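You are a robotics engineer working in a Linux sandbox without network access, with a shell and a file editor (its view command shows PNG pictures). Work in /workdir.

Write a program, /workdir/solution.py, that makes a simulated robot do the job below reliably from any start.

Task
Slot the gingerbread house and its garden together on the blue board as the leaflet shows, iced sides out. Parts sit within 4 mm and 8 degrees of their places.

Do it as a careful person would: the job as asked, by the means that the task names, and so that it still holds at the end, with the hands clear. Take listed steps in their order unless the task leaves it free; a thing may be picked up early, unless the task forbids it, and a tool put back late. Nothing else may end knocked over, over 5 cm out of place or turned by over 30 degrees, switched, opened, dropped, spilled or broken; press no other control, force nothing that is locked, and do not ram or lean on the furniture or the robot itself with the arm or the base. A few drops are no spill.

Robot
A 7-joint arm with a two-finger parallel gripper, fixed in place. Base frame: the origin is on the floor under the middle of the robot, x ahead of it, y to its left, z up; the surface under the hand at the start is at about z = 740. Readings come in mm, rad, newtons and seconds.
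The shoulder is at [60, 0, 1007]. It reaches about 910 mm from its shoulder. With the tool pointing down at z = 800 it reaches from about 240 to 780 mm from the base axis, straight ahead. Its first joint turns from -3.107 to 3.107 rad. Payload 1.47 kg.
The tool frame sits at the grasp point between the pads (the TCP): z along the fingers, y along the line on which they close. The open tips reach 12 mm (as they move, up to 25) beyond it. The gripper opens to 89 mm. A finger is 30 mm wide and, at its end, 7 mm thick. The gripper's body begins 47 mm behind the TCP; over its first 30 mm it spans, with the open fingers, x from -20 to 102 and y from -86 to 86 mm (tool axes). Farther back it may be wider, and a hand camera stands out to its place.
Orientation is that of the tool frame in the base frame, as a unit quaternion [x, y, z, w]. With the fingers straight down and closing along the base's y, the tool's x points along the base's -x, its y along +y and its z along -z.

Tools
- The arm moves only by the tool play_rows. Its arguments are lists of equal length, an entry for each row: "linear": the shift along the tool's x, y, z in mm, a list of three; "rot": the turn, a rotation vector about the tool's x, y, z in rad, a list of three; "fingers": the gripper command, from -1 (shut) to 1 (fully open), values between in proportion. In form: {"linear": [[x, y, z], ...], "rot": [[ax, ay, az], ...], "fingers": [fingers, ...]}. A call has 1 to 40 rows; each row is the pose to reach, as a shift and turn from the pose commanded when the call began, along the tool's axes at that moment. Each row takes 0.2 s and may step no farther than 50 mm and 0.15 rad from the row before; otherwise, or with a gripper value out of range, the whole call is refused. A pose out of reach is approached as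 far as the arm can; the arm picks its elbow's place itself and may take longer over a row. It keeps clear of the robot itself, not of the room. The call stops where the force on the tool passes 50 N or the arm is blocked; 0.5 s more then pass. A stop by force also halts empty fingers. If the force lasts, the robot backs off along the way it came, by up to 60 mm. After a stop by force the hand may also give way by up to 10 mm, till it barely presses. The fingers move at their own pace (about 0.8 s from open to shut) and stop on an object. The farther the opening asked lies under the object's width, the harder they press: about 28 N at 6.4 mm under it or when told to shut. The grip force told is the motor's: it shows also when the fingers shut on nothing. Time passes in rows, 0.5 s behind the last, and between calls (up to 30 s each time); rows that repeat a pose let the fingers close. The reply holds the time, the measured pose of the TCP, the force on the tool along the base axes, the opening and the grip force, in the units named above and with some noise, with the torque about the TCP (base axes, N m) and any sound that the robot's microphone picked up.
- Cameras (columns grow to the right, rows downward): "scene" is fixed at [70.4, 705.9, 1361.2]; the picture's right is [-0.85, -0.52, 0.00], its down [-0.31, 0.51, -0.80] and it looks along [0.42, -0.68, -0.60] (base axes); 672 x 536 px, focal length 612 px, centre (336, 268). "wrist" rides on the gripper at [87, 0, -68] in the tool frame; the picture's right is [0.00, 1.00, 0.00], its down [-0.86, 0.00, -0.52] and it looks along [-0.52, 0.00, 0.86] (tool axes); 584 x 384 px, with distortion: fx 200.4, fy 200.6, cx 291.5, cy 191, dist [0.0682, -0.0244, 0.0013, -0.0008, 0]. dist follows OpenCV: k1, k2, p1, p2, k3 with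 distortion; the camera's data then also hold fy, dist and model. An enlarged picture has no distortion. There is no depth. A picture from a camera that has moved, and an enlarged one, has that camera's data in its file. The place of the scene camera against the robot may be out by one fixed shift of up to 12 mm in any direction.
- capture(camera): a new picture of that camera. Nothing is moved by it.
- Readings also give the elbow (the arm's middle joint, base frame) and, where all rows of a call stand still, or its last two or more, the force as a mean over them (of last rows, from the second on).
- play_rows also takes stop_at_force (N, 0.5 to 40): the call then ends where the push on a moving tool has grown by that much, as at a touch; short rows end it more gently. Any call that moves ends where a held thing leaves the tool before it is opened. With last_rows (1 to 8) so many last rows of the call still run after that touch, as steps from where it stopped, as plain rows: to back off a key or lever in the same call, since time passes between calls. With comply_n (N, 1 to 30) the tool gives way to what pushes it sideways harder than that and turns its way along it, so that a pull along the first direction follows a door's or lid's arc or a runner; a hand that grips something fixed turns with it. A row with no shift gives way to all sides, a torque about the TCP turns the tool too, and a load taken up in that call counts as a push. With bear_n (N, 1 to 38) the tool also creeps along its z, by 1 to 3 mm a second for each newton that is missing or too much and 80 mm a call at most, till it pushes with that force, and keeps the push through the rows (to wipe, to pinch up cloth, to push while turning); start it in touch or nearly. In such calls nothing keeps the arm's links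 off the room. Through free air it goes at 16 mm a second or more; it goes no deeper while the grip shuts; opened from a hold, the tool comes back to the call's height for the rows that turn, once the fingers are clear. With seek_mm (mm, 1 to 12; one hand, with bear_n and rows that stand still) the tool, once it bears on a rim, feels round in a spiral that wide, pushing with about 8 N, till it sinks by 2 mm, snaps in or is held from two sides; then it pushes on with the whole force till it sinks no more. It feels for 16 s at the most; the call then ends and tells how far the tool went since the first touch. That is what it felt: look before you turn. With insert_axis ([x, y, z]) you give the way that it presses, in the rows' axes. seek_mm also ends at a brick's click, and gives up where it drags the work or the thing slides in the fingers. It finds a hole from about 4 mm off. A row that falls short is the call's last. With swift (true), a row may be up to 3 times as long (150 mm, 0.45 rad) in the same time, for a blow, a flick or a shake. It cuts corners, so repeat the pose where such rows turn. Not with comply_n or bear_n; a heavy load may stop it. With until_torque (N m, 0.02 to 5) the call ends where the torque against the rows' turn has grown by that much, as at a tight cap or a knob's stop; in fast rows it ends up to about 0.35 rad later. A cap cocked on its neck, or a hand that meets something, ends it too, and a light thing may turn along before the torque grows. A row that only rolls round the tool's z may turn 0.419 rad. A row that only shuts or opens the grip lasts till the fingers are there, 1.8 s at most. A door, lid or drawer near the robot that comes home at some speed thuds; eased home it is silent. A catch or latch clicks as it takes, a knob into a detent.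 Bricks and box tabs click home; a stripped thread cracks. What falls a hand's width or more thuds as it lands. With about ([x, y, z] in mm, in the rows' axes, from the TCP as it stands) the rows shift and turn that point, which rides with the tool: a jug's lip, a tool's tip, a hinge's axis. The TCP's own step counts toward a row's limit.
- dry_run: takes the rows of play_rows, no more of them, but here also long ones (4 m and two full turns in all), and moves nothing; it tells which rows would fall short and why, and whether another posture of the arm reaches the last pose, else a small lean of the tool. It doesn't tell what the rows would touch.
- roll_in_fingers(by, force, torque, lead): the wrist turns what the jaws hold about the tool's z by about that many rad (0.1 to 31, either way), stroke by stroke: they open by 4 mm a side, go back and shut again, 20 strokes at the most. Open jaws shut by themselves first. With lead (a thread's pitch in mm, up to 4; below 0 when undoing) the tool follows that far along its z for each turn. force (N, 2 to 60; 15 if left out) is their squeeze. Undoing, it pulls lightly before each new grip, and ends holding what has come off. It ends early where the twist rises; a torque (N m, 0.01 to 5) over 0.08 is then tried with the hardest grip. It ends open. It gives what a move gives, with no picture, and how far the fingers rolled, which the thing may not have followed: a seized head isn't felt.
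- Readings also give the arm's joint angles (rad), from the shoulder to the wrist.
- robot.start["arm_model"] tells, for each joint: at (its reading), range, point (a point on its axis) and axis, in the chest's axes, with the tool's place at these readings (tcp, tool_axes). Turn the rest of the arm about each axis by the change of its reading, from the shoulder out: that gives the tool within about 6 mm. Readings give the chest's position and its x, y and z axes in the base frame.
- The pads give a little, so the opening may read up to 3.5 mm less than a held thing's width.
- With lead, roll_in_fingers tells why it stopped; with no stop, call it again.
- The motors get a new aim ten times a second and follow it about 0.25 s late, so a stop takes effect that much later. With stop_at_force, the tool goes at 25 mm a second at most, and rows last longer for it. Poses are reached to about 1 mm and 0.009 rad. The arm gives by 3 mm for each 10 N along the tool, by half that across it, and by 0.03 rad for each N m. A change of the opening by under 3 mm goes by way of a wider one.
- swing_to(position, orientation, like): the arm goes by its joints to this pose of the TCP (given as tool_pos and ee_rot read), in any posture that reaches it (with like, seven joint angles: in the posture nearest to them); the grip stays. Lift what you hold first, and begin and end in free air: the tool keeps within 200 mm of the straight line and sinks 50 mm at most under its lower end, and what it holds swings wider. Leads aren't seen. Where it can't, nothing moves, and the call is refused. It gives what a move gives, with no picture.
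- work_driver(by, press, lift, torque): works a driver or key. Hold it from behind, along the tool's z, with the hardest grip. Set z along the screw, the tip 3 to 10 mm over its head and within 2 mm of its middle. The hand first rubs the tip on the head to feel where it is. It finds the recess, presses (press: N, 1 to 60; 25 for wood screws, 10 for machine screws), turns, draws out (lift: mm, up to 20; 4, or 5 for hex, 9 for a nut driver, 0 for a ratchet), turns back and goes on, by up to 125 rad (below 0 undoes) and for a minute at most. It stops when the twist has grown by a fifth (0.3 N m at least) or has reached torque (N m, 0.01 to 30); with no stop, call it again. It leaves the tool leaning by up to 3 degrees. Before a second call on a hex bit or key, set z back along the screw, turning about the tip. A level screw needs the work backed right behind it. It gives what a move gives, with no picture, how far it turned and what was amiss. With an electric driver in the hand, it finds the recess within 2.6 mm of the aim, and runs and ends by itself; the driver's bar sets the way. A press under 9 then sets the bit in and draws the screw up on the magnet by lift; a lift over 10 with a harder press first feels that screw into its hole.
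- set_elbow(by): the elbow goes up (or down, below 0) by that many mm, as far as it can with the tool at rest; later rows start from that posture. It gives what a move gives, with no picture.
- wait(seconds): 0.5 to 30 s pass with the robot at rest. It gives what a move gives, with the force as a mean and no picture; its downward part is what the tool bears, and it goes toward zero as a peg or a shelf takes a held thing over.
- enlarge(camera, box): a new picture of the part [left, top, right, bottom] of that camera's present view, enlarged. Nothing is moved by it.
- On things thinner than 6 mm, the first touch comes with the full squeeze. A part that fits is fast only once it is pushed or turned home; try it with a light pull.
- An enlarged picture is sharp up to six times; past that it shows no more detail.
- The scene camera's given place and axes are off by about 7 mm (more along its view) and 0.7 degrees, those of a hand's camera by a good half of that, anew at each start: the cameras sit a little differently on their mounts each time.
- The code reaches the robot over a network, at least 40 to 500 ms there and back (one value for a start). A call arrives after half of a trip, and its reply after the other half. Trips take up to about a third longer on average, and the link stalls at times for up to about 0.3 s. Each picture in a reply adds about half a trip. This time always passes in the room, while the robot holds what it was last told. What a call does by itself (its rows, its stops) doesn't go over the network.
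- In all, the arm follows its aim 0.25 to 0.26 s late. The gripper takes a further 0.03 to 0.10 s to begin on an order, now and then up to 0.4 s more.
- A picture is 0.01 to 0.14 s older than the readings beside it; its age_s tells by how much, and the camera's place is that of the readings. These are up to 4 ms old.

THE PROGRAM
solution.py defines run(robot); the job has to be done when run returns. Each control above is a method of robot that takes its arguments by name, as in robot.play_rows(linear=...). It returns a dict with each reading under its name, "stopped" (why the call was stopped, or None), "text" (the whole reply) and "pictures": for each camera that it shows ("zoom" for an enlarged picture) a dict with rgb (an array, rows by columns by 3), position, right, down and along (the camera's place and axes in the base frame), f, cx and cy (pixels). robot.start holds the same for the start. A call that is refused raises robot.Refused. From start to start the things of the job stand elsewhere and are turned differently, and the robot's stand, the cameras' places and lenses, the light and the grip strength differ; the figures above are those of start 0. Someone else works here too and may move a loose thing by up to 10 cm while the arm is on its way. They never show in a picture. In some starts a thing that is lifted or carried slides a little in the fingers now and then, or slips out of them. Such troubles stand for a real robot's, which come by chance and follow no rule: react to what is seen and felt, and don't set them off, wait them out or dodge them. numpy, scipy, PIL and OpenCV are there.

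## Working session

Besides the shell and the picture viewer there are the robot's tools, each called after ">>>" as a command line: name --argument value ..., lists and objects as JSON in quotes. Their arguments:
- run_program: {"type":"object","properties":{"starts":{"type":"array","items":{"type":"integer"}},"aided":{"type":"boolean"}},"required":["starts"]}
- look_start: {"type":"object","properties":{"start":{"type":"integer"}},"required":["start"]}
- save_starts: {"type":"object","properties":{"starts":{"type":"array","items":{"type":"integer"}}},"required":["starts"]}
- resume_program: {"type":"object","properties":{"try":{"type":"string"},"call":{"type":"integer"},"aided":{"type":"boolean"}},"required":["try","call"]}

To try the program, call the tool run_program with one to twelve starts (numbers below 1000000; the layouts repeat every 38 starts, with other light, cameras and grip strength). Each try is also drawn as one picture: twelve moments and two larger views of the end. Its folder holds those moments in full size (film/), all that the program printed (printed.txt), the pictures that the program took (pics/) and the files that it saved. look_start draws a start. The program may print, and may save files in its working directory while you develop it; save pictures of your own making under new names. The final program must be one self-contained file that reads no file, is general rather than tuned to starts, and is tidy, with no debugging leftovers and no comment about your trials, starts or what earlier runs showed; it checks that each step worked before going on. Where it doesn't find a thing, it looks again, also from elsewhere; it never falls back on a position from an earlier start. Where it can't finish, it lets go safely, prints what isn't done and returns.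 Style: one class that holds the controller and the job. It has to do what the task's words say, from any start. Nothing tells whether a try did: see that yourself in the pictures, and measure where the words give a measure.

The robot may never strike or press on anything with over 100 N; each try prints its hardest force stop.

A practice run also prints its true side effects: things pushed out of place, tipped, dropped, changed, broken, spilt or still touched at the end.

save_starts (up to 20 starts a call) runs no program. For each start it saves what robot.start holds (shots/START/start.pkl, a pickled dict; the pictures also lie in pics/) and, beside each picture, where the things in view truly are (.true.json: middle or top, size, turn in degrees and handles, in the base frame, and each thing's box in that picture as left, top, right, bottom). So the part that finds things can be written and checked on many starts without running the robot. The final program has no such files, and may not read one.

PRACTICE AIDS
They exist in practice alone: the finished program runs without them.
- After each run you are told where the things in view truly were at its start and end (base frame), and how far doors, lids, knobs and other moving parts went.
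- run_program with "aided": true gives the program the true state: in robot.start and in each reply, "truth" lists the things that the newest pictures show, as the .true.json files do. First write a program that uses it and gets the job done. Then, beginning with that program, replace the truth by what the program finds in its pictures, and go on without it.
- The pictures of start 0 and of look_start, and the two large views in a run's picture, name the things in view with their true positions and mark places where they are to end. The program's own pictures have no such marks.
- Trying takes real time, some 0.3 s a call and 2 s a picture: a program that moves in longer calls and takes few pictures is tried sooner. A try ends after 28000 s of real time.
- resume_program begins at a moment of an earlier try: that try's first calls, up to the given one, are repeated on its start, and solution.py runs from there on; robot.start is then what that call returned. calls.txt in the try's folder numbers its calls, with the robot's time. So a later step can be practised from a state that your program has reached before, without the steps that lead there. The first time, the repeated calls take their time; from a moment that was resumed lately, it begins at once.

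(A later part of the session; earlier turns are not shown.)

```bash
cd /workdir; cat src/a_mesh.py src/b_kit.py src/c_kin.py src/d_hand.py
```

```text
from collections import namedtuple
from contextlib import contextmanager
from functools import lru_cache
from itertools import combinations, product
from types import SimpleNamespace

import cv2
import numpy as np
from scipy.ndimage import binary_erosion, gaussian_filter, gaussian_filter1d, maximum_filter
from scipy.spatial import cKDTree
from scipy.spatial.transform import Rotation


# ---------------------------------------------------------------- poses (4 x 4 matrices, mm)

def pose(position=(0, 0, 0), rotation=None):
    matrix = np.eye(4)
    matrix[:3, 3] = position
    if rotation is not None:
        matrix[:3, :3] = rotation
    return matrix


def shift(x=0.0, y=0.0, z=0.0):
    return pose((x, y, z))


def turn(axis, degrees):
    return pose(rotation=Rotation.from_euler(axis, degrees, degrees=True).as_matrix())


def nudge(six):
    """The pose of a shift (mm) and a rotation vector (rad)."""
    return pose(six[:3], Rotation.from_rotvec(six[3:]).as_matrix())


def as_six(matrix):
    return np.r_[matrix[:3, 3], Rotation.from_matrix(matrix[:3, :3]).as_rotvec()]


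def inverse(matrix):
    return pose(-matrix[:3, :3].T @ matrix[:3, 3], matrix[:3, :3].T)


def apply(matrix, points):
    return np.asarray(points, float) @ matrix[:3, :3].T + matrix[:3, 3]


def unit(vectors):
    return vectors / np.maximum(np.linalg.norm(vectors, axis=-1, keepdims=True), 1e-12)


def bearing_of(vector):
    """The direction of a vector on the level, in degrees from the base's x."""
    return np.degrees(np.arctan2(vector[1], vector[0]))


def slanted(spot, bearing, slope):
    """A direction that leans from the vertical; at the bearing 0 it leans from the robot toward a spot."""
    return apply(turn("z", bearing_of(spot) + bearing), (slope, 0, 1))


def gap_between(a, b):
    """Distance (mm) and angle (degrees) between two poses."""
    six = as_six(inverse(a) @ b)
    return np.linalg.norm(six[:3]), np.degrees(np.linalg.norm(six[3:]))


# ---------------------------------------------------------------- solids

TABLE, BLUE, WHITE, WOOD, BISCUIT, GREEN, RED, BLACK = range(8)

# triangles with their colours; edges with the normals of the two faces that meet there
Mesh = namedtuple("Mesh", "triangles colours edges flanks")


def triangulate(ring):
    """Cuts a flat polygon into triangles by clipping its ears."""
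    normal = np.cross(ring, np.roll(ring, -1, axis=0)).sum(axis=0)
    left, triangles = list(range(len(ring))), []
    while len(left) > 3:
        for k in range(len(left)):
            ear = [left[k - 1], left[k], left[(k + 1) % len(left)]]
            corners, others = ring[ear], ring[[i for i in left if i not in ear]]
            sides = np.roll(corners, -1, axis=0) - corners
            inside = (np.cross(sides[:, None], others - corners[:, None]) @ normal >= 0).all(axis=0)
            if np.cross(sides[0], sides[1]) @ normal > 0 and not inside.any():
                break
        triangles.append(ear)
        del left[k]
    return triangles + [left]


def loft(rings, colour, closed=True):
    """The solid through flat rings of equally many corners, each anticlockwise seen from the next one."""
    rings = np.asarray(rings, float)
    count, size = rings.shape[:2]
    points = rings.reshape(-1, 3)
    faces = [[r * size + i, r * size + (i + 1) % size, (r + 1) * size + (i + 1) % size, (r + 1) * size + i]
             for r in range(count - 1) for i in range(size)]
    if closed:
        faces += [list(range(size))[::-1], list(range((count - 1) * size, count * size))]
    triangles, flanks = [], {}
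    for face in faces:
        ring = points[face]
        normal = unit(np.cross(ring, np.roll(ring, -1, axis=0)).sum(axis=0))
        triangles += [ring[t] for t in (triangulate(ring) if len(face) > 4 else ([0, 1, 2], [0, 2, 3]))]
        for a, b in zip(face, face[1:] + face[:1]):
            flanks.setdefault((min(a, b), max(a, b)), []).append(normal)
    return Mesh(np.array(triangles), np.full(len(triangles), colour), points[np.array(list(flanks))],
                np.array([(normals[0], normals[-1] * (1 if len(normals) > 1 else -1)) for normals in flanks.values()]))


def join(meshes):
    return Mesh(*(np.concatenate(fields) for fields in zip(*meshes)))


def moved(mesh, matrix):
    return Mesh(apply(matrix, mesh.triangles), mesh.colours, apply(matrix, mesh.edges), mesh.flanks @ matrix[:3, :3].T)


def block(x, y, length, width, foot, top, colour, bevel=0.0):
    """An upright box with its middle at x, y and a bevel round its top."""
    def ring(inset, z):
        return [(x + sx * (length / 2 - inset), y + sy * (width / 2 - inset), z)
                for sx, sy in ((-1, -1), (1, -1), (1, 1), (-1, 1))]
    return loft([ring(0, foot), ring(0, top - bevel)] + ([ring(bevel, top)] if bevel else []), colour)


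def slab(length, width, thickness, radius, colour):
    """A box with rounded edges, the middle of its top at the origin."""
    def ring(inset, z):
        cut = 0.59 * (radius - inset) + 0.1
        half = [(length / 2 - inset, cut + inset - width / 2), (length / 2 - inset, width / 2 - inset - cut),
                (length / 2 - inset - cut, width / 2 - inset), (cut + inset - length / 2, width / 2 - inset)]
        return [(side * x, side * y, z) for side in (1, -1) for x, y in half]
    arc = [(radius * (1 - np.sin(t)), radius * (1 - np.cos(t))) for t in np.radians((0, 30, 60, 90))]
    lower = [ring(inset, rise - thickness) for inset, rise in arc]
    return loft(lower + [ring(inset, -drop) for inset, drop in arc[::-1]], colour)


def lathe(profile, colour, x=0.0, y=0.0, sides=16, closed=True):
    """A turned solid from (radius, height) pairs."""
    angles = (np.arange(sides) + 0.5) * 2 * np.pi / sides
    return loft([np.c_[x + r * np.cos(angles), y + r * np.sin(angles), np.full(sides, z)] for r, z in profile],
                colour, closed)


def plate(half_outline, colour, thickness=6.5):
    """An upright plate from the right half of its outline (x, z), given from the foot up. Its iced face looks to -y.

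    The plates are 7 mm thick, but look thinner with their rounded edges.
    """
    outline = list(half_outline) + [(-x, z) for x, z in half_outline[::-1] if x]
    return loft([[(x, y, z) for x, z in outline] for y in (thickness / 2, -thickness / 2)], colour)


def bounds(mesh):
    """The lowest and the highest corner of the box round a mesh."""
    return np.array([mesh.edges.min(axis=(0, 1)), mesh.edges.max(axis=(0, 1))])


def lattice(low, high, spacing):
    """Evenly spaced points that fill a box."""
    return np.stack(np.mgrid[tuple(slice(a, b, spacing) for a, b in zip(low, high))], axis=-1)


def cast(mesh, origin, rays):
    """What rays from one point meet first: distance (in ray lengths), colour and face normal."""
    corners = (mesh.triangles - origin).astype(np.float32)
    normals = np.cross(corners[:, 1] - corners[:, 0], corners[:, 2] - corners[:, 0])
    heights = (normals * corners[:, 0]).sum(axis=1)
    facing = heights < 0
    corners, normals, heights, colours = corners[facing], normals[facing], heights[facing], mesh.colours[facing]
    distance, colour, normal = np.full(len(rays), np.inf), np.full(len(rays), TABLE), np.zeros((len(rays), 3))
    rays = rays.astype(np.float32)
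    within = np.ones((len(rays), len(corners)), bool)
    for k in range(3):
        within &= rays @ np.cross(corners[:, k], corners[:, k - 1]).T >= 0
    ray, face = np.nonzero(within)
    reach = heights[face] / np.minimum((rays[ray] * normals[face]).sum(axis=1), -1e-9)
    order = np.argsort(-reach)
    ray, face = ray[order], face[order]
    distance[ray], colour[ray], normal[ray] = reach[order], colours[face], unit(normals[face])
    return distance, colour, normal


# ---------------------------------------------------------------- the kit

SLOPE = 35.0                      # of the roof, degrees
PEG = np.array([37.6, 77.7])      # foot of a gable's peg (x, z)
BALL_RADIUS, STICK_LENGTH = 11.4, 56.5      # the length is taken from the ball's middle


def gable_outline():
    up, out = (np.array([-np.cos(np.radians(SLOPE)), np.sin(np.radians(SLOPE))]),
               np.array([np.sin(np.radians(SLOPE)), np.cos(np.radians(SLOPE))]))
    peg = [tuple(PEG + a * up + b * out) for a, b in
           ((-4.6, 0), (-4.6, 10), (-2.8, 13.5), (2.8, 13.5), (4.6, 10), (4.6, 0))]
    return [(34, 0), (35.5, 3), (35.5, 35), (44.5, 35), (44.5, 3), (46, 0), (60, 0), (60, 62),
            *peg, (6, 99.8), (4.4, 96.5), (4.4, 86)]


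def board_mesh():
    parts = [slab(260.5, 190.8, 10.3, 4.9, BLUE)]
    rails = [(-30, -33.3, 42, 5)]
    for s in (-1, 1):
        rails += [(-30 + s * 18.4, -27.8, 5, 6), (76, -66 + s * 6.5, 56, 5), (76 + s * 39.3, -66, 5, 12),
                  (86 + s * 33.3, 35, 5, 12)]
        for t in (-1, 1):
            rails += [(-30 + s * 40 + t * 6.5, 22, 5, 54), (-30 + s * 40, 22 + t * 61.3, 12, 5),
                      (86 + s * 16.5, 35 + t * 6.5, 15, 5)]
        parts.append(lathe([(9.2, 0), (7.7, 15.8), (3, 15.8), (3, 0)], WHITE, -30 + s * 36, -68, closed=False))
    return join(parts + [block(x, y, length + 0.8, width + 0.8, 0, 12, WHITE, 1.9) for x, y, length, width in rails])


def rack_mesh(slots, sockets=()):
    rails = [block(x, y + s * 7.2, length, 5, 0, 12, WOOD, 2) for _, x, y, length in slots for s in (-1, 1)]
    return join([block(0, 0, 150, 220, -10, 0, WOOD, 2), *rails,
                 *(lathe([(9, 0), (7, 16)], WOOD, x, y) for x, y in sockets)])


def roof_mesh():
    outline = [(0, -60), (38, -60), (38, 60), (0, 60), (0, 45.3), (5.9, 45.3), (5.9, 34.7), (0, 34.7),
               (0, -34.7), (5.9, -34.7), (5.9, -45.3), (0, -45.3)]
    half = loft([[(x, y, z) for x, y in outline] for z in (0, 7)], BISCUIT)
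    return join([half, moved(half, turn("z", 180)), lathe([(10.5, 7), (10.3, 19.2), (7.6, 24.2), (3, 26)], RED)])


def lollipop_mesh():
    """The ball's middle is the origin and the stick points along -z."""
    borders = (167, 153, 125.6, 108.3, 81, 64, 35, 2)
    bands = [lathe([(BALL_RADIUS * np.sin(t), BALL_RADIUS * np.cos(t)) for t in np.radians(np.linspace(low, high, 3))],
                   RED if k % 2 else WHITE, closed=False) for k, (low, high) in enumerate(zip(borders, borders[1:]))]
    stick = lathe([(1, -STICK_LENGTH), (2.1, 1 - STICK_LENGTH), (2.5, 2.5 - STICK_LENGTH), (2.5, -11)], WHITE, sides=10)
    return join([*bands, stick])


TREE_SIDE = [(30, 0), (30, 14), (21, 30), (26, 30), (15, 52), (20, 52)]

# What stands in the racks: (kind, x, y, length of the rails).
SLOTS = {
    "wall rack": [("wall", 0, -90, 54), ("wall", 0, -33, 54), ("gable", 0, 27.5, 54), ("gable", 0, 88, 54)],
    "garden rack": [("door", -53, -90, 24), ("fence", 30, -90, 52), ("ridge", 0, -33, 52),
                    ("short tree", -40, 27, 44), ("tall tree", 40, 27, 44)],
}

MESHES = {
    "board": board_mesh(),
    "wall rack": rack_mesh(SLOTS["wall rack"]),
    "garden rack": rack_mesh(SLOTS["garden rack"], [(-36, 85), (36, 85)]),
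    "wall": plate([(58, 0), (58, 68), (46, 68), (44.5, 65), (44.5, 34), (35.5, 34), (35.5, 65), (34, 68)], BISCUIT),
    "gable": plate(gable_outline(), BISCUIT),
    "ridge": plate([(34, 0), (35.4, 3.5), (35.4, 6), (44.6, 6), (44.6, 3.5), (46, 0), (54, 0), (54, 36), (12, 36),
                    (12, 60), (15, 60), (15, 68)], BISCUIT),
    "door": plate([(14.9, 0.1), *((14.9 * np.cos(t), 35 + 14.9 * np.sin(t)) for t in np.radians(range(0, 90, 15))),
                   (0, 49.9)], RED),
    "fence": plate([(36, 0), (36, 30), (27, 40), (18, 30), (9, 40), (0, 30)], BISCUIT),
    "short tree": plate([*TREE_SIDE, (15, 60), (6, 60), (4.4, 57), (4.4, 30)], GREEN),
    "tall tree": plate([(4.4, 31), (4.4, 3), (6, 0), *TREE_SIDE, (0, 84)], GREEN),
    "roof": roof_mesh(),
    "lollipop": lollipop_mesh(),
}


def plate_frame(kind):
    """A frame in the middle plane of a flat part, with its y across that plane."""
    return shift(z=3.5) @ turn("x", 90) if kind == "roof" else np.eye(4)


# ---------------------------------------------------------------- the arm's kinematics

def forward(model, joints):
    """For n joint vectors: the tool's poses (n, 4, 4) and each joint's point and axis (n, 7, 3)."""
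    joints = np.atleast_2d(joints)
    rotation, offset = np.tile(np.eye(3), (len(joints), 1, 1)), np.zeros((len(joints), 3))
    points, axes = [], []
    for k in range(7):
        points.append(rotation @ model.points[k] + offset)
        axes.append(rotation @ model.axes[k])
        angle = (joints[:, k] - model.at[k])[:, None, None]
        skew = np.cross(np.eye(3), model.axes[k])
        rotation = rotation @ (np.eye(3) + np.sin(angle) * skew + (1 - np.cos(angle)) * (skew @ skew))
        offset = points[-1] - rotation @ model.points[k]
    tools = np.tile(np.eye(4), (len(joints), 1, 1))
    tools[:, :3, :3], tools[:, :3, 3] = rotation @ model.tool[:3, :3], rotation @ model.tool[:3, 3] + offset
    return tools, np.stack(points, axis=1), np.stack(axes, axis=1)


def solve_joints(model, goals, joints, steps=40):
    """Joint vectors for n tool poses, near the given ones and off the joints' ends, and each one's miss (mm)."""
    joints, lever = np.array(joints, float), 300.0
    low, high = model.range.T
    for step in range(steps + 1):
        tools, points, axes = forward(model, joints)
        twist = Rotation.from_matrix(goals[:, :3, :3] @ tools[:, :3, :3].transpose(0, 2, 1)).as_rotvec()
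        error = np.c_[(goals[:, :3, 3] - tools[:, :3, 3]) / lever, twist]
        if step == steps:
            return joints, np.linalg.norm(error, axis=1) * lever
        jacobian = np.concatenate([np.cross(axes, tools[:, None, :3, 3] - points) / lever, axes], axis=2)
        wish = 0.6 * (np.clip(joints, low + 0.45, high - 0.45) - joints)
        wish[:, [2, 4]] -= 0.08 * joints[:, [2, 4]]
        wish *= step < steps - 6
        rest = error - np.einsum("nk,nki->ni", wish, jacobian)
        gram = jacobian.transpose(0, 2, 1) @ jacobian + 1e-3 * np.eye(6)
        change = wish + (jacobian @ np.linalg.solve(gram, rest[..., None]))[..., 0]
        change /= np.maximum(1, np.abs(change).max(axis=1, keepdims=True) / 0.4)
        joints = np.clip(joints + change, low + 0.03, high - 0.03)


def arm_model(start):
    given, chest = start["arm_model"], pose(start["chest position"], np.array(start["chest axes"]).T)
    tool = pose(given["tcp"], Rotation.from_matrix(np.array(given["tool_axes"]).T).as_matrix())
    return SimpleNamespace(at=np.array(given["at"]), range=np.array(given["range"]), tool=chest @ tool,
                           points=apply(chest, given["point"]), axes=unit(np.array(given["axis"]) @ chest[:3, :3].T))


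def beyond_reach(model, tools):
    """By how many mm the arm is too short for tool poses (below 0: to spare)."""
    hub = tools[..., :3, 3] - 247 * tools[..., :3, 2] - model.points[1]
    along = (hub * tools[..., :3, 2]).sum(axis=-1)
    aside = np.sqrt(np.maximum((hub ** 2).sum(axis=-1) - along ** 2, 0))
    return np.hypot(along, aside - 76) - 649


def within_reach(model, tool, spare=14):
    """The tool pose, drawn toward the robot as far as it takes to reach it."""
    inward = np.r_[unit(model.points[1, :2] - tool[:2, 3]), 0]
    tools = np.tile(tool, (100, 1, 1))
    tools[:, :3, 3] += np.arange(100)[:, None] * 4 * inward
    return tools[(beyond_reach(model, tools) < -spare).argmax()]


def posture(model, tool, near=None):
    """The handiest joint angles for a tool pose, and their cost (infinite if there are none)."""
    bearing = np.arctan2(*(tool[:2, 3] - 150 * tool[:2, 2] - model.points[1, :2])[::-1])
    seeds = [(bearing + swivel, 0.2, -swivel, 1.8, 0, 1.2, roll)
             for swivel, roll in product((0, -0.6, 0.6), (-2.3, 0, 2.3))]
    joints, short = solve_joints(model, np.tile(tool, (len(seeds), 1, 1)), seeds)
    margins = np.minimum(joints - model.range[:, 0], model.range[:, 1] - joints)
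    costs = 0.4 * np.abs(joints[:, [2, 4]]).sum(axis=1) + 5 * np.maximum(0.35 - margins, 0).sum(axis=1)
    if near is not None:
        costs += 0.1 * np.abs(joints - near).sum(axis=1)
    costs[short > 1.5] = np.inf
    return joints[costs.argmin()], costs.min()


# ---------------------------------------------------------------- the hand

DOWN = turn("y", 180)       # the tool with its fingers down and its camera toward the robot
UP = np.array([0.0, 0.0, 1.0])
WIDEST = 89.0


def tip_depth(opening):
    """How far the fingertips reach beyond the TCP."""
    return np.sqrt(55 ** 2 - (opening / 2 - 8.5) ** 2) - 29.6


def hand_boxes(opening):
    """The hand as boxes (lowest and highest corner, tool frame). The first four are the fingers."""
    half, tip = opening / 2, tip_depth(opening)
    wide = 55 + 0.75 * half
    fingers = [((-16, half, tip - 40), (16, half + 7, tip)), ((-9, half, tip - 44), (9, half + 14, tip - 8))]
    links = [((-14, half + 7, -47), (14, half + 14 + (wide - half - 14) * k / 3, tip - 43 + (k - 1) * (1 - tip) / 3))
             for k in (1, 2, 3)] + [((-14, 0, -75), (14, wide, -47))]
    boxes = [box for low, high in fingers + links
             for box in ((low, high), ((low[0], -high[1], low[2]), (high[0], -low[1], high[2])))]
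    return np.array(boxes + [((-26, -51, -80), (26, 51, -47)), ((-38, -51, -160), (38, 51, -80)),
                             ((-58, -17, -122), (-33, 17, -82)), ((-48, -48, -290), (48, 48, -160)),
                             ((72, -28, -101), (110, 28, -62)), ((36, -15, -128), (84, 15, -90))], float)


def hand_mesh(opening, whole=False):
    """The whole hand, or as much of it as its own camera can see."""
    return join([block(*(low + high)[:2] / 2, *(high - low)[:2], low[2], high[2], BLACK)
                 for low, high in hand_boxes(opening)[:None if whole else -5]])


def box_corners(boxes):
    return np.concatenate([np.where(high, boxes[:, 1], boxes[:, 0]) for high in product((False, True), repeat=3)])


HAND_CORNERS = box_corners(hand_boxes(30))


def box_gaps(boxes, points):
    """For each box the least distance to any of some points, along the boxes' axes; 30 mm at the most."""
    points = points[((points > boxes.min(axis=(0, 1)) - 30) & (points < boxes.max(axis=(0, 1)) + 30)).all(axis=1)]
    return np.maximum(boxes[:, None, 0] - points, points - boxes[:, None, 1]).max(axis=2).min(axis=1, initial=30)


def surface_points(mesh, spacing):
    """Points all over a mesh, closer together along its edges."""
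    a, b, c = mesh.triangles.transpose(1, 0, 2)
    areas = np.linalg.norm(np.cross(b - a, c - a), axis=1) / 2
    chance = np.random.default_rng(0)
    faces = chance.choice(len(areas), int(areas.sum() / spacing ** 2), p=areas / areas.sum())
    inner = (mesh.triangles[faces] * chance.dirichlet((1, 1, 1), len(faces))[..., None]).sum(axis=1)
    rims = [np.linspace(p, q, int(2 * np.linalg.norm(q - p) / spacing) + 1, endpoint=False) for p, q in mesh.edges]
    points = np.concatenate([inner, *rims])
    return points[np.unique((2 * points / spacing).round(), axis=0, return_index=True)[1]]


def arm_line(model, joints):
    """The bends of the arm's middle line. It runs round the side of the shoulder, the elbow and the wrist."""
    _, (points,), (axes,) = forward(model, joints)
    asides = ((1, 0), (1, 95), (3, 95), (3, -10), (5, 60), (5, -10), (6, 0))
    return np.array([points[k] - aside * axes[k] for k, aside in asides])


def arm_mesh(model, joints):
    """The arm's links as thick rods."""
    bends = arm_line(model, joints)
    return join([moved(lathe([(30, -70), (70, -30), (70, length + 30), (30, length + 70)], BLACK, sides=8),
                       pose(a, Rotation.align_vectors([b - a], [UP])[0].as_matrix()))
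                 for a, b in zip(bends, bends[1:]) for length in [np.linalg.norm(b - a)]])
```

```bash
cd /workdir; cat src/e_vision.py src/f_find.py
```

```text
# ---------------------------------------------------------------- pictures

# For each colour: log(red / green), log(blue / green) and log(brightness), all taken against the table.
PALETTE = np.array([(0, 0, 0), (-0.33, 0.19, 0), (0, 0, 0.3), (0.14, -0.25, -0.1), (0.42, -0.45, -0.5),
                    (-0.44, -0.42, -0.5), (0.75, 0.08, -0.5), (0, 0, -1.2)], np.float32)
CHANNEL_WEIGHTS = np.array([1, 1, 0.35], np.float32)


def make_thing(kind, place, mesh=None, base=None):
    """Something on the table; base is the rack or board that it stands in."""
    return SimpleNamespace(kind=kind, pose=place, mesh=mesh or MESHES[kind], base=base, lost=False, handled=False,
                           failed_grips=[], support=0.0, latest=0.0, merit=0.0)


def without(things, gone):
    return [thing for thing in things if all(thing is not other for other in gone)]


@contextmanager
def supposing(thing, place):
    """Lets a thing stand elsewhere for a while."""
    actual, thing.pose = thing.pose, place
    try:
        yield
    finally:
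        thing.pose = actual


def extent(thing, margin):
    """The corners of a box round a thing."""
    return apply(thing.pose, box_corners(bounds(thing.mesh)[None] + [[-margin], [margin]]))


def world_mesh(things):
    return [moved(thing.mesh, thing.pose) for thing in things]


def camera_pose(picture):
    axes = np.array([picture["right"], picture["down"], picture["along"]]).T
    return pose(picture["position"], Rotation.from_matrix(axes).as_matrix())


def make_view(picture, mount, hand):
    """A picture with its camera. The mount's pose corrects the camera's given place; the hand is a mesh."""
    logs = np.log(picture["rgb"].astype(np.float32) + 10)
    image = np.dstack([logs[..., 0] - logs[..., 1], logs[..., 2] - logs[..., 1], logs.mean(axis=2)])
    lit = image[image[..., 2] > np.percentile(image[..., 2], 90) - 1][::7]
    for spread in (0.16, 0.08):
        grey = lit[np.linalg.norm(lit[:, :2], axis=1) < spread]
        cast_off = np.median(grey, axis=0) if len(grey) > 50 else 0
        image, lit = image - cast_off, lit - cast_off
    return SimpleNamespace(image=image, given=camera_pose(picture), mount=mount, hand=hand, focal=picture["f"],
                           centre=np.array([picture["cx"], picture["cy"]]) - 0.5, size=np.array(image.shape[1::-1]))


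def camera(view):
    return view.given @ view.mount.pose


def project(view, points):
    """Pixels and depths of points."""
    local = apply(inverse(camera(view)), points)
    return view.centre + view.focal * local[..., :2] / np.maximum(local[..., 2:], 1.0), local[..., 2]


def rays_through(view, pixels):
    """The camera's place, and rays of unit depth."""
    place = camera(view)
    return place[:3, 3], np.c_[(pixels - view.centre) / view.focal, np.ones(len(pixels))] @ place[:3, :3].T


def on_level(view, pixels, z):
    origin, rays = rays_through(view, np.atleast_2d(pixels))
    return origin + rays * (z - origin[2]) / np.minimum(rays[:, 2:], -1e-6)


def in_picture(view, pixels, margin=0):
    return ((pixels >= margin) & (pixels <= view.size - 1 - margin)).all(axis=-1)


def colour_map(view):
    """The nearest colour of the palette for each pixel; white counts as table."""
    smooth = cv2.GaussianBlur(view.image, (0, 0), 0.8)
    strengths = np.array([1, 0.8, 1, 0.9, 0.9, 0.8, 0.6], np.float32)[:, None]
    labels = np.linalg.norm(smooth[..., None, :2] - PALETTE[:BLACK, :2] * strengths, axis=-1).argmin(axis=-1)
    return np.where((labels == TABLE) & (smooth[..., 2] < -0.8), BLACK, labels)


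def shadow_map(view, meshes):
    """The pixels inside the convex outlines of meshes."""
    mask = np.zeros(view.image.shape[:2], np.uint8)
    for mesh in meshes:
        pixels, depth = project(view, mesh.edges.reshape(-1, 3))
        if (depth > 10).sum() > 2:
            cv2.fillConvexPoly(mask, cv2.convexHull(pixels[depth > 10].round().astype(np.int32)), 1)
    return cv2.dilate(mask, np.ones((5, 5), np.uint8)) > 0


def blobs(view, colours, known, z):
    """Patches of some colours outside the known meshes, as (spot, area in square mm) on the level z."""
    mask = np.isin(colour_map(view), colours) & ~shadow_map(view, known)
    mask = cv2.morphologyEx(mask.astype(np.uint8), cv2.MORPH_CLOSE, np.ones((5, 5), np.uint8))
    _, _, stats, middles = cv2.connectedComponentsWithStats(mask)
    spots = on_level(view, middles[1:], z)
    return list(zip(spots, stats[1:, cv2.CC_STAT_AREA] * (project(view, spots)[1] / view.focal) ** 2))


def pixel_grid(view, mesh, count):
    """About so many pixels, spread evenly over the box round a mesh, and their spacing."""
    corners = project(view, mesh.edges.reshape(-1, 3))[0]
    low, high = corners.min(axis=0), corners.max(axis=0)
    step = max(1.0, np.sqrt(np.prod(high - low) / count))
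    return np.mgrid[low[0]:high[0]:step, low[1]:high[1]:step].reshape(2, -1).T, step


def match(view, mesh, rest, spot, radius):
    """The likeliest poses of a mesh near a spot, judged by colour: its rest pose, turned about the vertical."""
    gains = np.full((8, 8), -1.0, np.float32)       # by expected and by seen colour
    gains[np.arange(8), np.arange(8)] = gains[WHITE, TABLE] = 1
    gains[BISCUIT, [WOOD, RED, TABLE]], gains[WOOD, BISCUIT], gains[:, BLACK] = (0.3, 0.3, -0.6), -0.2, 0
    labels = np.pad(colour_map(view), 1, constant_values=BLACK)
    middle, depth = project(view, spot)
    offsets = np.mgrid[-1:1:21j, -1:1:21j].reshape(2, -1).T * radius * view.focal / depth
    scores, poses = [], []
    for yaw in range(0, 360, 8):
        guess = moved(mesh, shift(*spot) @ turn("z", yaw) @ rest)
        pixels, step = pixel_grid(view, guess, 900)
        colours = cast(guess, *rays_through(view, pixels))[1]
        pixels, colours = pixels[colours != TABLE], colours[colours != TABLE]
        columns, rows = np.clip(pixels + offsets[:, None] + 1.5, 0, view.size + 1).astype(int).transpose(2, 0, 1)
        score = gains[colours, labels[rows, columns]].sum(axis=1) * step ** 2
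        scores.append(score.max())
        poses.append(shift(*on_level(view, middle + offsets[score.argmax()], spot[2])[0]) @ turn("z", yaw) @ rest)
    scores = np.array(scores)
    peaks = np.all([scores >= np.roll(scores, k) for k in range(-3, 4)], axis=0) & (scores > 0.6 * scores.max())
    return [poses[k] for k in np.argsort(-scores) if peaks[k]][:4]


# ---------------------------------------------------------------- fitting solids to the edges in pictures

def outline(view, mesh, scene):
    """Points on the edges of a mesh that show in a view of the scene, with the colours that meet there."""
    origin = camera(view)[:3, 3]
    facing = ((mesh.edges[:, :1] - origin) * mesh.flanks).sum(axis=2) < 0
    sharp = (mesh.flanks[:, 0] * mesh.flanks[:, 1]).sum(axis=1) < 0.6
    edges = mesh.edges[(facing[:, 0] != facing[:, 1]) | (facing.all(axis=1) & sharp)]
    ends, depth = project(view, edges)
    lengths = np.linalg.norm(ends[:, 1] - ends[:, 0], axis=1) * (depth > 15).all(axis=1)
    spacing = np.clip(np.minimum(lengths, 400).sum() / 700, 4, 20)
    counts = np.minimum(np.diff(np.r_[0, np.floor(np.cumsum(lengths) / spacing)]), 150).astype(int)
    edge = np.repeat(np.arange(len(edges)), counts)
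    along = (np.arange(len(edge)) - np.repeat(np.cumsum(counts) - counts, counts) + 0.5) / counts[edge]
    points = edges[edge, 0] + along[:, None] * (edges[edge, 1] - edges[edge, 0])
    pixels, depth = project(view, points)
    inside = in_picture(view, pixels, 4)
    points, pixels, depth = points[inside], pixels[inside], depth[inside]
    normals = unit(ends[edge[inside], 1] - ends[edge[inside], 0])[:, ::-1] * (-1, 1)
    hits = cast(scene, *rays_through(view, np.concatenate([pixels + k * normals for k in (0, -1.5, 1.5)])))
    (reach, _, _), (_, before, after), (_, face, next_face) = (np.split(field, 3) for field in hits)
    shows = ((reach > depth - 0.7) & (before != BLACK) & (after != BLACK)
             & ((before != after) | ((face * next_face).sum(axis=1) < 0.6)))
    return SimpleNamespace(points=points[shows], pixels=pixels[shows], depth=depth[shows], normals=normals[shows],
                           change=unit((PALETTE[after] - PALETTE[before]) * CHANNEL_WEIGHTS)[shows])


def seek_edges(view, line, reach):
    """For each point of an outline: the offset (pixels) of the best fitting edge within reach, and its strength."""
    steps = np.arange(-reach - 3, reach + 4)
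    profiles = 0
    for aside in (-1.5, 0, 1.5):
        grid = (line.pixels + aside * line.normals[:, ::-1] * (1, -1))[:, None] + steps[:, None] * line.normals[:, None]
        profiles += cv2.remap(view.image, grid.astype(np.float32), None, cv2.INTER_LINEAR,
                              borderMode=cv2.BORDER_REPLICATE) / 3
    slopes = gaussian_filter1d(profiles, 1.0, axis=1, order=1, mode="nearest") * CHANNEL_WEIGHTS
    response = np.where(line.change.any(axis=1)[:, None], (slopes * line.change[:, None]).sum(axis=2),
                        np.abs(slopes[..., 2]))
    left, middle, right = response[:, 2:-4], response[:, 3:-3], response[:, 4:-2]
    peaks = np.where((middle >= left) & (middle >= right), middle, 0)
    best = np.arange(len(peaks)), (peaks * np.exp(-0.6 * (steps[3:-3] / reach) ** 2)).argmax(axis=1)
    bend = np.minimum(left[best] - 2 * middle[best] + right[best], -1e-9)
    return steps[3:-3][best[1]] + np.clip(0.5 * (left[best] - right[best]) / bend, -1, 1), peaks[best]


def edge_equations(view, thing, scene, free, doubt):
    """How the misses (pixels) along a thing's outline change with the poses of the free things and mounts."""
    line = outline(view, moved(thing.mesh, thing.pose), scene)
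    if len(line.points) < 4:
        return None
    reach = int(np.clip(doubt * view.focal / np.median(line.depth), 3, 60))
    offsets, strength = seek_edges(view, line, reach)
    gradient = np.c_[line.normals * view.focal, ((view.centre - line.pixels) * line.normals).sum(axis=1)]
    gradient = gradient @ camera(view)[:3, :3].T / line.depth[:, None]
    jacobian = np.zeros((len(offsets), len(free), 6))
    for k, play in enumerate(free):
        if play.body is thing or play.body is view.mount:
            frame, sign = (thing.pose @ play.axes, 1) if play.body is thing else (camera(view), -1)
            jacobian[:, k] = sign * np.c_[gradient @ frame[:3, :3],
                                          np.cross(line.points - frame[:3, 3], gradient) @ frame[:3, :3]]
    telling = line.change.any(axis=1)
    strength = np.clip(strength / 0.02, 0, 1) * (strength > 0.006)
    return SimpleNamespace(view=view, thing=thing, jacobian=jacobian.reshape(len(offsets), -1), offsets=offsets,
                           strength=strength, weights=strength * np.where(telling, 1, 0.3), telling=telling,
                           reach=reach)


def loose(body, spread, frame=None):
    """A thing or mount that may be off by the spread (mm, degrees) along and about a frame's axes, else the base's."""
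    frame = shift(*body.pose[:3, 3]) if frame is None else frame
    return SimpleNamespace(body=body, axes=inverse(body.pose) @ frame, start=frame,
                           stiffness=1 / np.r_[spread[:3], np.radians(spread[3:])] ** 2)


def fit(views, free, others, doubt):
    """Moves loose things and camera mounts until the things' outlines lie on the edges in the views.

    The other things only hide them, and doubt (mm) tells how far off an edge may lie at first. Each loose thing gets
    its support: the share of its outline that the pictures bear out, in all views and in the latest one.
    """
    things = [play.body for play in free if hasattr(play.body, "mesh")]
    fixed = world_mesh(without(others, things))
    stiffness = np.concatenate([play.stiffness for play in free])
    for doubt in [*np.geomspace(doubt, 1.0, 2 + int(np.log2(doubt) * 1.3)), 0.7]:
        meshes = fixed + world_mesh(things)
        scenes = [join(meshes + [view.hand]) for view in views]
        sets = [equations for (view, scene), thing in product(zip(views, scenes), things)
                if (equations := edge_equations(view, thing, scene, free, doubt))]
        if not sets:
            break
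        jacobian, offsets, weights = (np.concatenate([getattr(equations, name) for equations in sets])
                                      for name in ("jacobian", "offsets", "weights"))
        reaches = np.concatenate([np.full(len(equations.offsets), equations.reach) for equations in sets])
        strayed = np.concatenate([as_six(inverse(play.start) @ play.body.pose @ play.axes) for play in free])
        change = np.zeros(len(strayed))
        for k in range(8):
            scale = np.maximum(0.7, reaches / 3 * 0.8 ** k)
            trust = jacobian.T * (0.3 * weights / (scale ** 2 + (jacobian @ change - offsets) ** 2))
            change = np.linalg.solve(trust @ jacobian + np.diag(stiffness), trust @ offsets - stiffness * strayed)
        for play, step in zip(free, change.reshape(-1, 6)):
            play.body.pose = nudge(as_six(play.body.pose @ play.axes @ nudge(step) @ inverse(play.axes)))

    def support(chosen):
        hits = [((np.abs(equations.jacobian @ change - equations.offsets) < 0.5 + equations.reach / 3)
                 * equations.weights)[equations.telling] for equations in chosen]
        return sum(hit.sum() for hit in hits) / max(sum(map(len, hits)), 15)

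    for thing in things:
        own = [equations for equations in sets if equations.thing is thing]
        thing.support, thing.latest = support(own), support([each for each in own if each.view is views[-1]])
        thing.merit = sum((each.strength * np.exp(-(each.jacobian @ change - each.offsets) ** 2) - 0.3).sum()
                          for each in own)


def slide_fit(views, thing, others, direction, distances):
    """Moves a thing along a direction to where it best fits the views; a long way has to fit clearly better."""
    trials = [make_thing(thing.kind, shift(*direction * distance) @ thing.pose) for distance in distances]
    for trial in trials:
        fit(views, [loose(trial, (0.6, 0.6, 0.6, 0.4, 0.4, 0.4))], without(others, [thing]), 1)
    thing.pose = trials[np.argmax([trial.merit for trial in trials] - 0.4 * np.abs(distances))].pose


# ---------------------------------------------------------------- finding things

ON_TABLE = (30, 30, 3, 0.5, 0.5, 20)        # how far a thing that lies flat may be off its guessed pose
ANYHOW = (10, 10, 10, 15, 15, 15)
REACH = 980                                 # nothing farther from the robot counts


def is_part(thing):
    return thing.kind not in ("board", *SLOTS)


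def grouped(base, riders):
    """One thing made of a base and what stands on it."""
    return make_thing(base.kind, base.pose, join([base.mesh] + [moved(rider.mesh, inverse(base.pose) @ rider.pose)
                                                                for rider in riders]))


def rack_parts(rack):
    return [make_thing(kind, rack.pose @ shift(x, y), base=rack) for kind, x, y, _ in SLOTS.get(rack.kind, ())]


def unexplained(views, colours, known, z):
    """Patches of some colours that no known thing accounts for, as (view, spot, area)."""
    meshes = world_mesh(thing for thing in known if is_part(thing) or thing.mesh.colours[0] in colours)
    return [(view, spot, area) for view in views for spot, area in blobs(view, colours, meshes, z)
            if spot[0] > 100 and np.hypot(*spot[:2]) < REACH]


def find_solid(views, thing, known, table):
    """The pose in which a thing like the given one stands on the table, or None."""
    colours = [BLUE] if BLUE in thing.mesh.colours else [WOOD, BISCUIT, GREEN, RED]
    low, high = bounds(thing.mesh)
    size, middle = (high - low)[:2], shift(*-(low + high)[:2] / 2)
    patches = [(abs(np.log(area / size.prod())), view, spot)
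               for view, spot, area in unexplained(views, colours, known, table - low[2]) if area > 0.3 * size.prod()]
    best, tried = SimpleNamespace(pose=None, support=0.5), []
    for _, view, spot in sorted(patches, key=lambda patch: patch[0])[:8]:
        if best.support <= 0.7 and sum(np.linalg.norm(spot - other) < 0.3 * size.max() for other in tried) < 2:
            tried.append(spot)
            for guess in match(view, thing.mesh, middle, spot, 0.3 * size.max()):
                trial = make_thing(thing.kind, guess, thing.mesh)
                fit(views, [loose(trial, ON_TABLE)], known, 0.06 * size.max() + 4)
                best = max(best, trial, key=lambda each: each.support)
    return best.pose


def sample(view, image, points):
    """An image's values where points (n, m, 3) show in a view."""
    return cv2.remap(image, project(view, points)[0].astype(np.float32), None, cv2.INTER_LINEAR)


def fit_lollipop(views, spot, known, table):
    """The likeliest lollipop whose ball is near a spot."""
    centres = np.mgrid[-24:25:2, -24:25:2, 0:25:3].reshape(3, 25, -1).transpose(1, 2, 0)
    centres = centres + (*spot[:2], max(spot[2] - 14, table + BALL_RADIUS))
    redness = -0.002 * centres[..., 2]
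    for view in views:
        red = (colour_map(view) == RED) & ~shadow_map(view, world_mesh(filter(is_part, known)))
        blur = 0.6 * BALL_RADIUS * view.focal / max(project(view, spot)[1], 50)
        redness += sample(view, cv2.GaussianBlur(red.astype(np.float32), (0, 0), blur), centres)
    ball = centres.reshape(-1, 3)[redness.argmax()]
    guesses = np.array([shift(*ball) @ turn("z", yaw) @ turn("x", tilt)
                        for yaw in range(0, 360, 4) for tilt in range(1, 180, 8)
                        if ball[2] - STICK_LENGTH * np.cos(np.radians(tilt)) > table - 20])
    ridge = 0
    for view in views:
        whiteness = cv2.GaussianBlur(view.image[..., 2] - 1.5 * np.linalg.norm(view.image[..., :2], axis=2), (0, 0), 1)
        sticks = ball - guesses[:, None, :3, 2] * np.arange(14, STICK_LENGTH - 2, 2)[:, None]
        aside = 4.5 * unit(np.cross(guesses[:, :3, 2], ball - camera(view)[:3, 3]))[:, None]
        middle, left, right = (sample(view, whiteness, sticks + k * aside) for k in (0, -1, 1))
        ridge += np.clip(middle - np.maximum(left, right), -0.05, 0.25).mean(axis=1)
    trials = []
    for _ in range(3):
        trials.append(make_thing("lollipop", guesses[ridge.argmax()]))
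        ridge[guesses[:, :3, 2] @ trials[-1].pose[:3, 2] > 0.9] = -1
        fit(views, [loose(trials[-1], ANYHOW)], known, 4)
    return max(trials, key=lambda trial: trial.support)


def find_lollipop(views, known, table):
    """The pose of a lollipop that isn't known yet, or None."""
    patches = [patch for patch in unexplained(views, [RED], known, table + BALL_RADIUS) if patch[2] > 60]
    patches.sort(key=lambda patch: abs(patch[2] - np.pi * BALL_RADIUS ** 2))
    trials = [fit_lollipop(views, spot, known, table) for _, spot, _ in patches[:6]]
    return max([SimpleNamespace(pose=None, support=0.5), *trials], key=lambda each: each.support).pose


def evidence(view, thing, known, points):
    """For some points: whether a view speaks for (1) or against (-1) a thing being there, given the known things."""
    labels, own = colour_map(view)[::2, ::2], list(set(thing.mesh.colours) - {WHITE})
    depths, due, kernel = np.full(labels.shape, np.inf), np.zeros(labels.shape, np.uint8), np.ones((3, 3), np.uint8)
    for mesh in world_mesh(known) + [view.hand]:
        rows, columns = np.nonzero(shadow_map(view, [mesh])[::2, ::2])
        depth, colours, _ = cast(mesh, *rays_through(view, 2 * np.c_[columns, rows]))
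        nearer = depth < depths[rows, columns]
        depths[rows[nearer], columns[nearer]] = depth[nearer]
        due[rows[nearer], columns[nearer]] = np.isin(colours[nearer], own + [WHITE, BLACK])
    seen = cv2.morphologyEx(np.isin(labels, own).astype(np.uint8), cv2.MORPH_CLOSE, kernel)
    gains = np.where(seen, 1.0 - cv2.dilate(due, kernel), -1.0 * (labels != BLACK)).astype(np.float32)
    pixels, depth = project(view, points)
    columns, rows = np.moveaxis((np.clip(pixels, 0, view.size - 2) / 2).round().astype(int), -1, 0)
    return gains[rows, columns] * (in_picture(view, pixels) & (depth > 20) & (depth < depths[rows, columns] + 3))


def likely_spots(views, thing, known, table):
    """The spots over the table where some views suggest a thing, the likeliest first."""
    points = lattice((150, -700, table + 4), (REACH, 700, table + 170), 6)
    gains = np.maximum(sum(evidence(view, thing, known, points) for view in views) - 1, 0)
    gains = gaussian_filter(gains, np.ptp(thing.mesh.edges[..., 0]) / 30, mode="constant")
    peaks = (gains == maximum_filter(gains, 15)) & (gains > max(0.2 * gains.max(), 0.01))
    return points[peaks][np.argsort(-gains[peaks])][:3]


def climb(scores, turns, middles, chance):
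    """Improves many poses by random steps and drops the worst as it goes. Returns the rest, the best first."""
    best = scores(turns, middles)
    for k, stride in enumerate(np.geomspace(12, 0.8, 260)):
        steps = chance.normal(size=(len(best), 6)) * stride * (chance.random((len(best), 6)) < 0.6)
        new_turns, new_middles = Rotation.from_rotvec(steps[:, 3:] / 25).as_matrix() @ turns, middles + steps[:, :3] / 2
        new = scores(new_turns, new_middles)
        better = new > best
        turns[better], middles[better], best[better] = new_turns[better], new_middles[better], new[better]
        keep = np.argsort(-best)[:max(200, int(1500 * 0.98 ** k))]
        turns, middles, best = turns[keep], middles[keep], best[keep]
    return list(map(pose, middles, turns))


def fit_plate(views, thing, spot, known, table):
    """The likeliest flat part like the given one that lies or leans anyhow near a spot."""
    chance, spacing, low = np.random.default_rng(0), 2.5, np.r_[spot[:2] - 110, table]
    points = lattice(low, low + (220, 220, 190), spacing)
    gains = np.stack([gaussian_filter(evidence(view, thing, known, points), 0.7) for view in views], axis=-1)
    odds = np.maximum(gains.sum(axis=-1), 0).ravel().astype(float) ** 3 + 1e-9
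    gains = np.pad(gains, [(1, 1)] * 3 + [(0, 0)], constant_values=-1)
    skin = surface_points(thing.mesh, 5)
    centring = shift(*-skin.mean(axis=0))
    skin = apply(centring, skin)
    probes = chance.permutation(skin)[:200]
    sights = unit(np.array([camera(view)[:3, 3] - spot for view in views]))

    def scores(turns, middles):
        cells = ((probes @ turns.transpose(0, 2, 1) + middles[:, None] - low) / spacing + 1.5).astype(int)
        shares = gains[tuple(np.moveaxis(np.clip(cells, 0, np.array(gains.shape[:3]) - 1), -1, 0))].mean(axis=1)
        return (shares * (0.15 + np.abs(turns @ plate_frame(thing.kind)[:3, 1] @ sights.T))).sum(axis=1)

    def differ(a, b):
        return cKDTree(apply(a, skin)).query(apply(b, probes))[0].max() > 10

    middles = points.reshape(-1, 3)[chance.choice(odds.size, 6000, p=odds / odds.sum())]
    guesses = []
    for guess in climb(scores, Rotation.from_quat(chance.normal(size=(6000, 4))).as_matrix(), middles, chance):
        if len(guesses) < 10 and all(differ(other, guess) for other in guesses):
            guesses.append(guess)
    trials = [make_thing(thing.kind, guess @ centring) for guess in guesses]
    for trial in trials:
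        fit(views, [loose(trial, ANYHOW)], known, 6)
    return max(trials, key=lambda trial: trial.merit)


def icing_share(view, thing, others):
    """How much of the face that a plate turns to a view is white, and how many square mm of that face show."""
    mesh = moved(thing.mesh, thing.pose)
    pixels, step = pixel_grid(view, mesh, 9000)
    origin, rays = rays_through(view, pixels)
    depth, _, normals = cast(mesh, origin, rays)
    nearest = cast(join(world_mesh(without(others, [thing])) + [view.hand]), origin, rays)[0]
    face = (np.abs(normals @ thing.pose[:3, 1]) > 0.99) & (depth < nearest) & in_picture(view, pixels)
    if not face.any():
        return 0.0, 0.0
    grain = step * np.median(depth[face]) / view.focal
    face = binary_erosion(face.reshape(len(np.unique(pixels[:, 0])), -1), iterations=int(1.5 / grain) + 1).ravel()
    seen = view.image[tuple(pixels[face].round().astype(int).T[::-1])]
    return (seen[:, 0] < 0.2).sum() / max(len(seen), 1), len(seen) * grain ** 2


def nearest_approach(first, second):
    """For pairs of rays (origin, directions): the points where they pass closest, and the gaps there."""
    (a, u), (b, v) = first, second
    across = np.cross(u, v)
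    square = (across ** 2).sum(axis=1, keepdims=True) + 1e-12
    p = a + u * (np.cross(b - a, v) * across).sum(axis=1, keepdims=True) / square
    q = b + v * (np.cross(b - a, u) * across).sum(axis=1, keepdims=True) / square
    return (p + q) / 2, np.linalg.norm(p - q, axis=1)


def find_leaflet(views, table):
    """The leaflet on its stand as a slab, from printed marks that two views share; None if there are too few."""
    sift = cv2.SIFT_create(contrastThreshold=0.02)
    marks = [sift.detectAndCompute(cv2.normalize(view.image[..., 2], None, 0, 255, cv2.NORM_MINMAX, cv2.CV_8U), None)
             for view in views]
    points = np.zeros((0, 3))
    for i, k in combinations(range(len(views)), 2):
        pairs = [(marks[i][0][best.queryIdx].pt, marks[k][0][best.trainIdx].pt)
                 for best, second in cv2.BFMatcher().knnMatch(marks[i][1], marks[k][1], k=2)
                 if best.distance < 0.85 * second.distance]
        pairs = np.array(pairs).reshape(-1, 2, 2)
        found, gaps = nearest_approach(rays_through(views[i], pairs[:, 0]), rays_through(views[k], pairs[:, 1]))
        points = np.r_[points, found[(gaps < 12) & (np.abs(found[:, 2] - table - 165) < 150)]]
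    if len(points) < 12:
        return None
    corners = points[np.random.default_rng(0).integers(len(points), size=(2000, 3))]
    normals = unit(np.cross(corners[:, 1] - corners[:, 0], corners[:, 2] - corners[:, 0]))
    near = np.abs(((points - corners[:, :1]) * normals[:, None]).sum(axis=2)) < 7
    points = points[near[(near.sum(axis=1) * (np.abs(np.abs(normals[:, 2]) - 0.45) < 0.35)).argmax()]]
    if len(points) < 12:
        return None
    normal = np.linalg.svd(points - points.mean(axis=0))[2][2]
    normal *= np.sign(normal[2])
    across = unit(np.cross((0, 0, 1), normal))
    up = np.cross(normal, across)
    foot = points.mean(axis=0) - up * (points[:, 2].mean() - table) / up[2]
    left, right = np.percentile((points - foot) @ across, (3, 97)) + (-50, 50)
    return make_thing("leaflet", pose(foot, np.c_[across, up, normal]),
                      block((left + right) / 2, 160, right - left, 330, -10, 2, WHITE))
```

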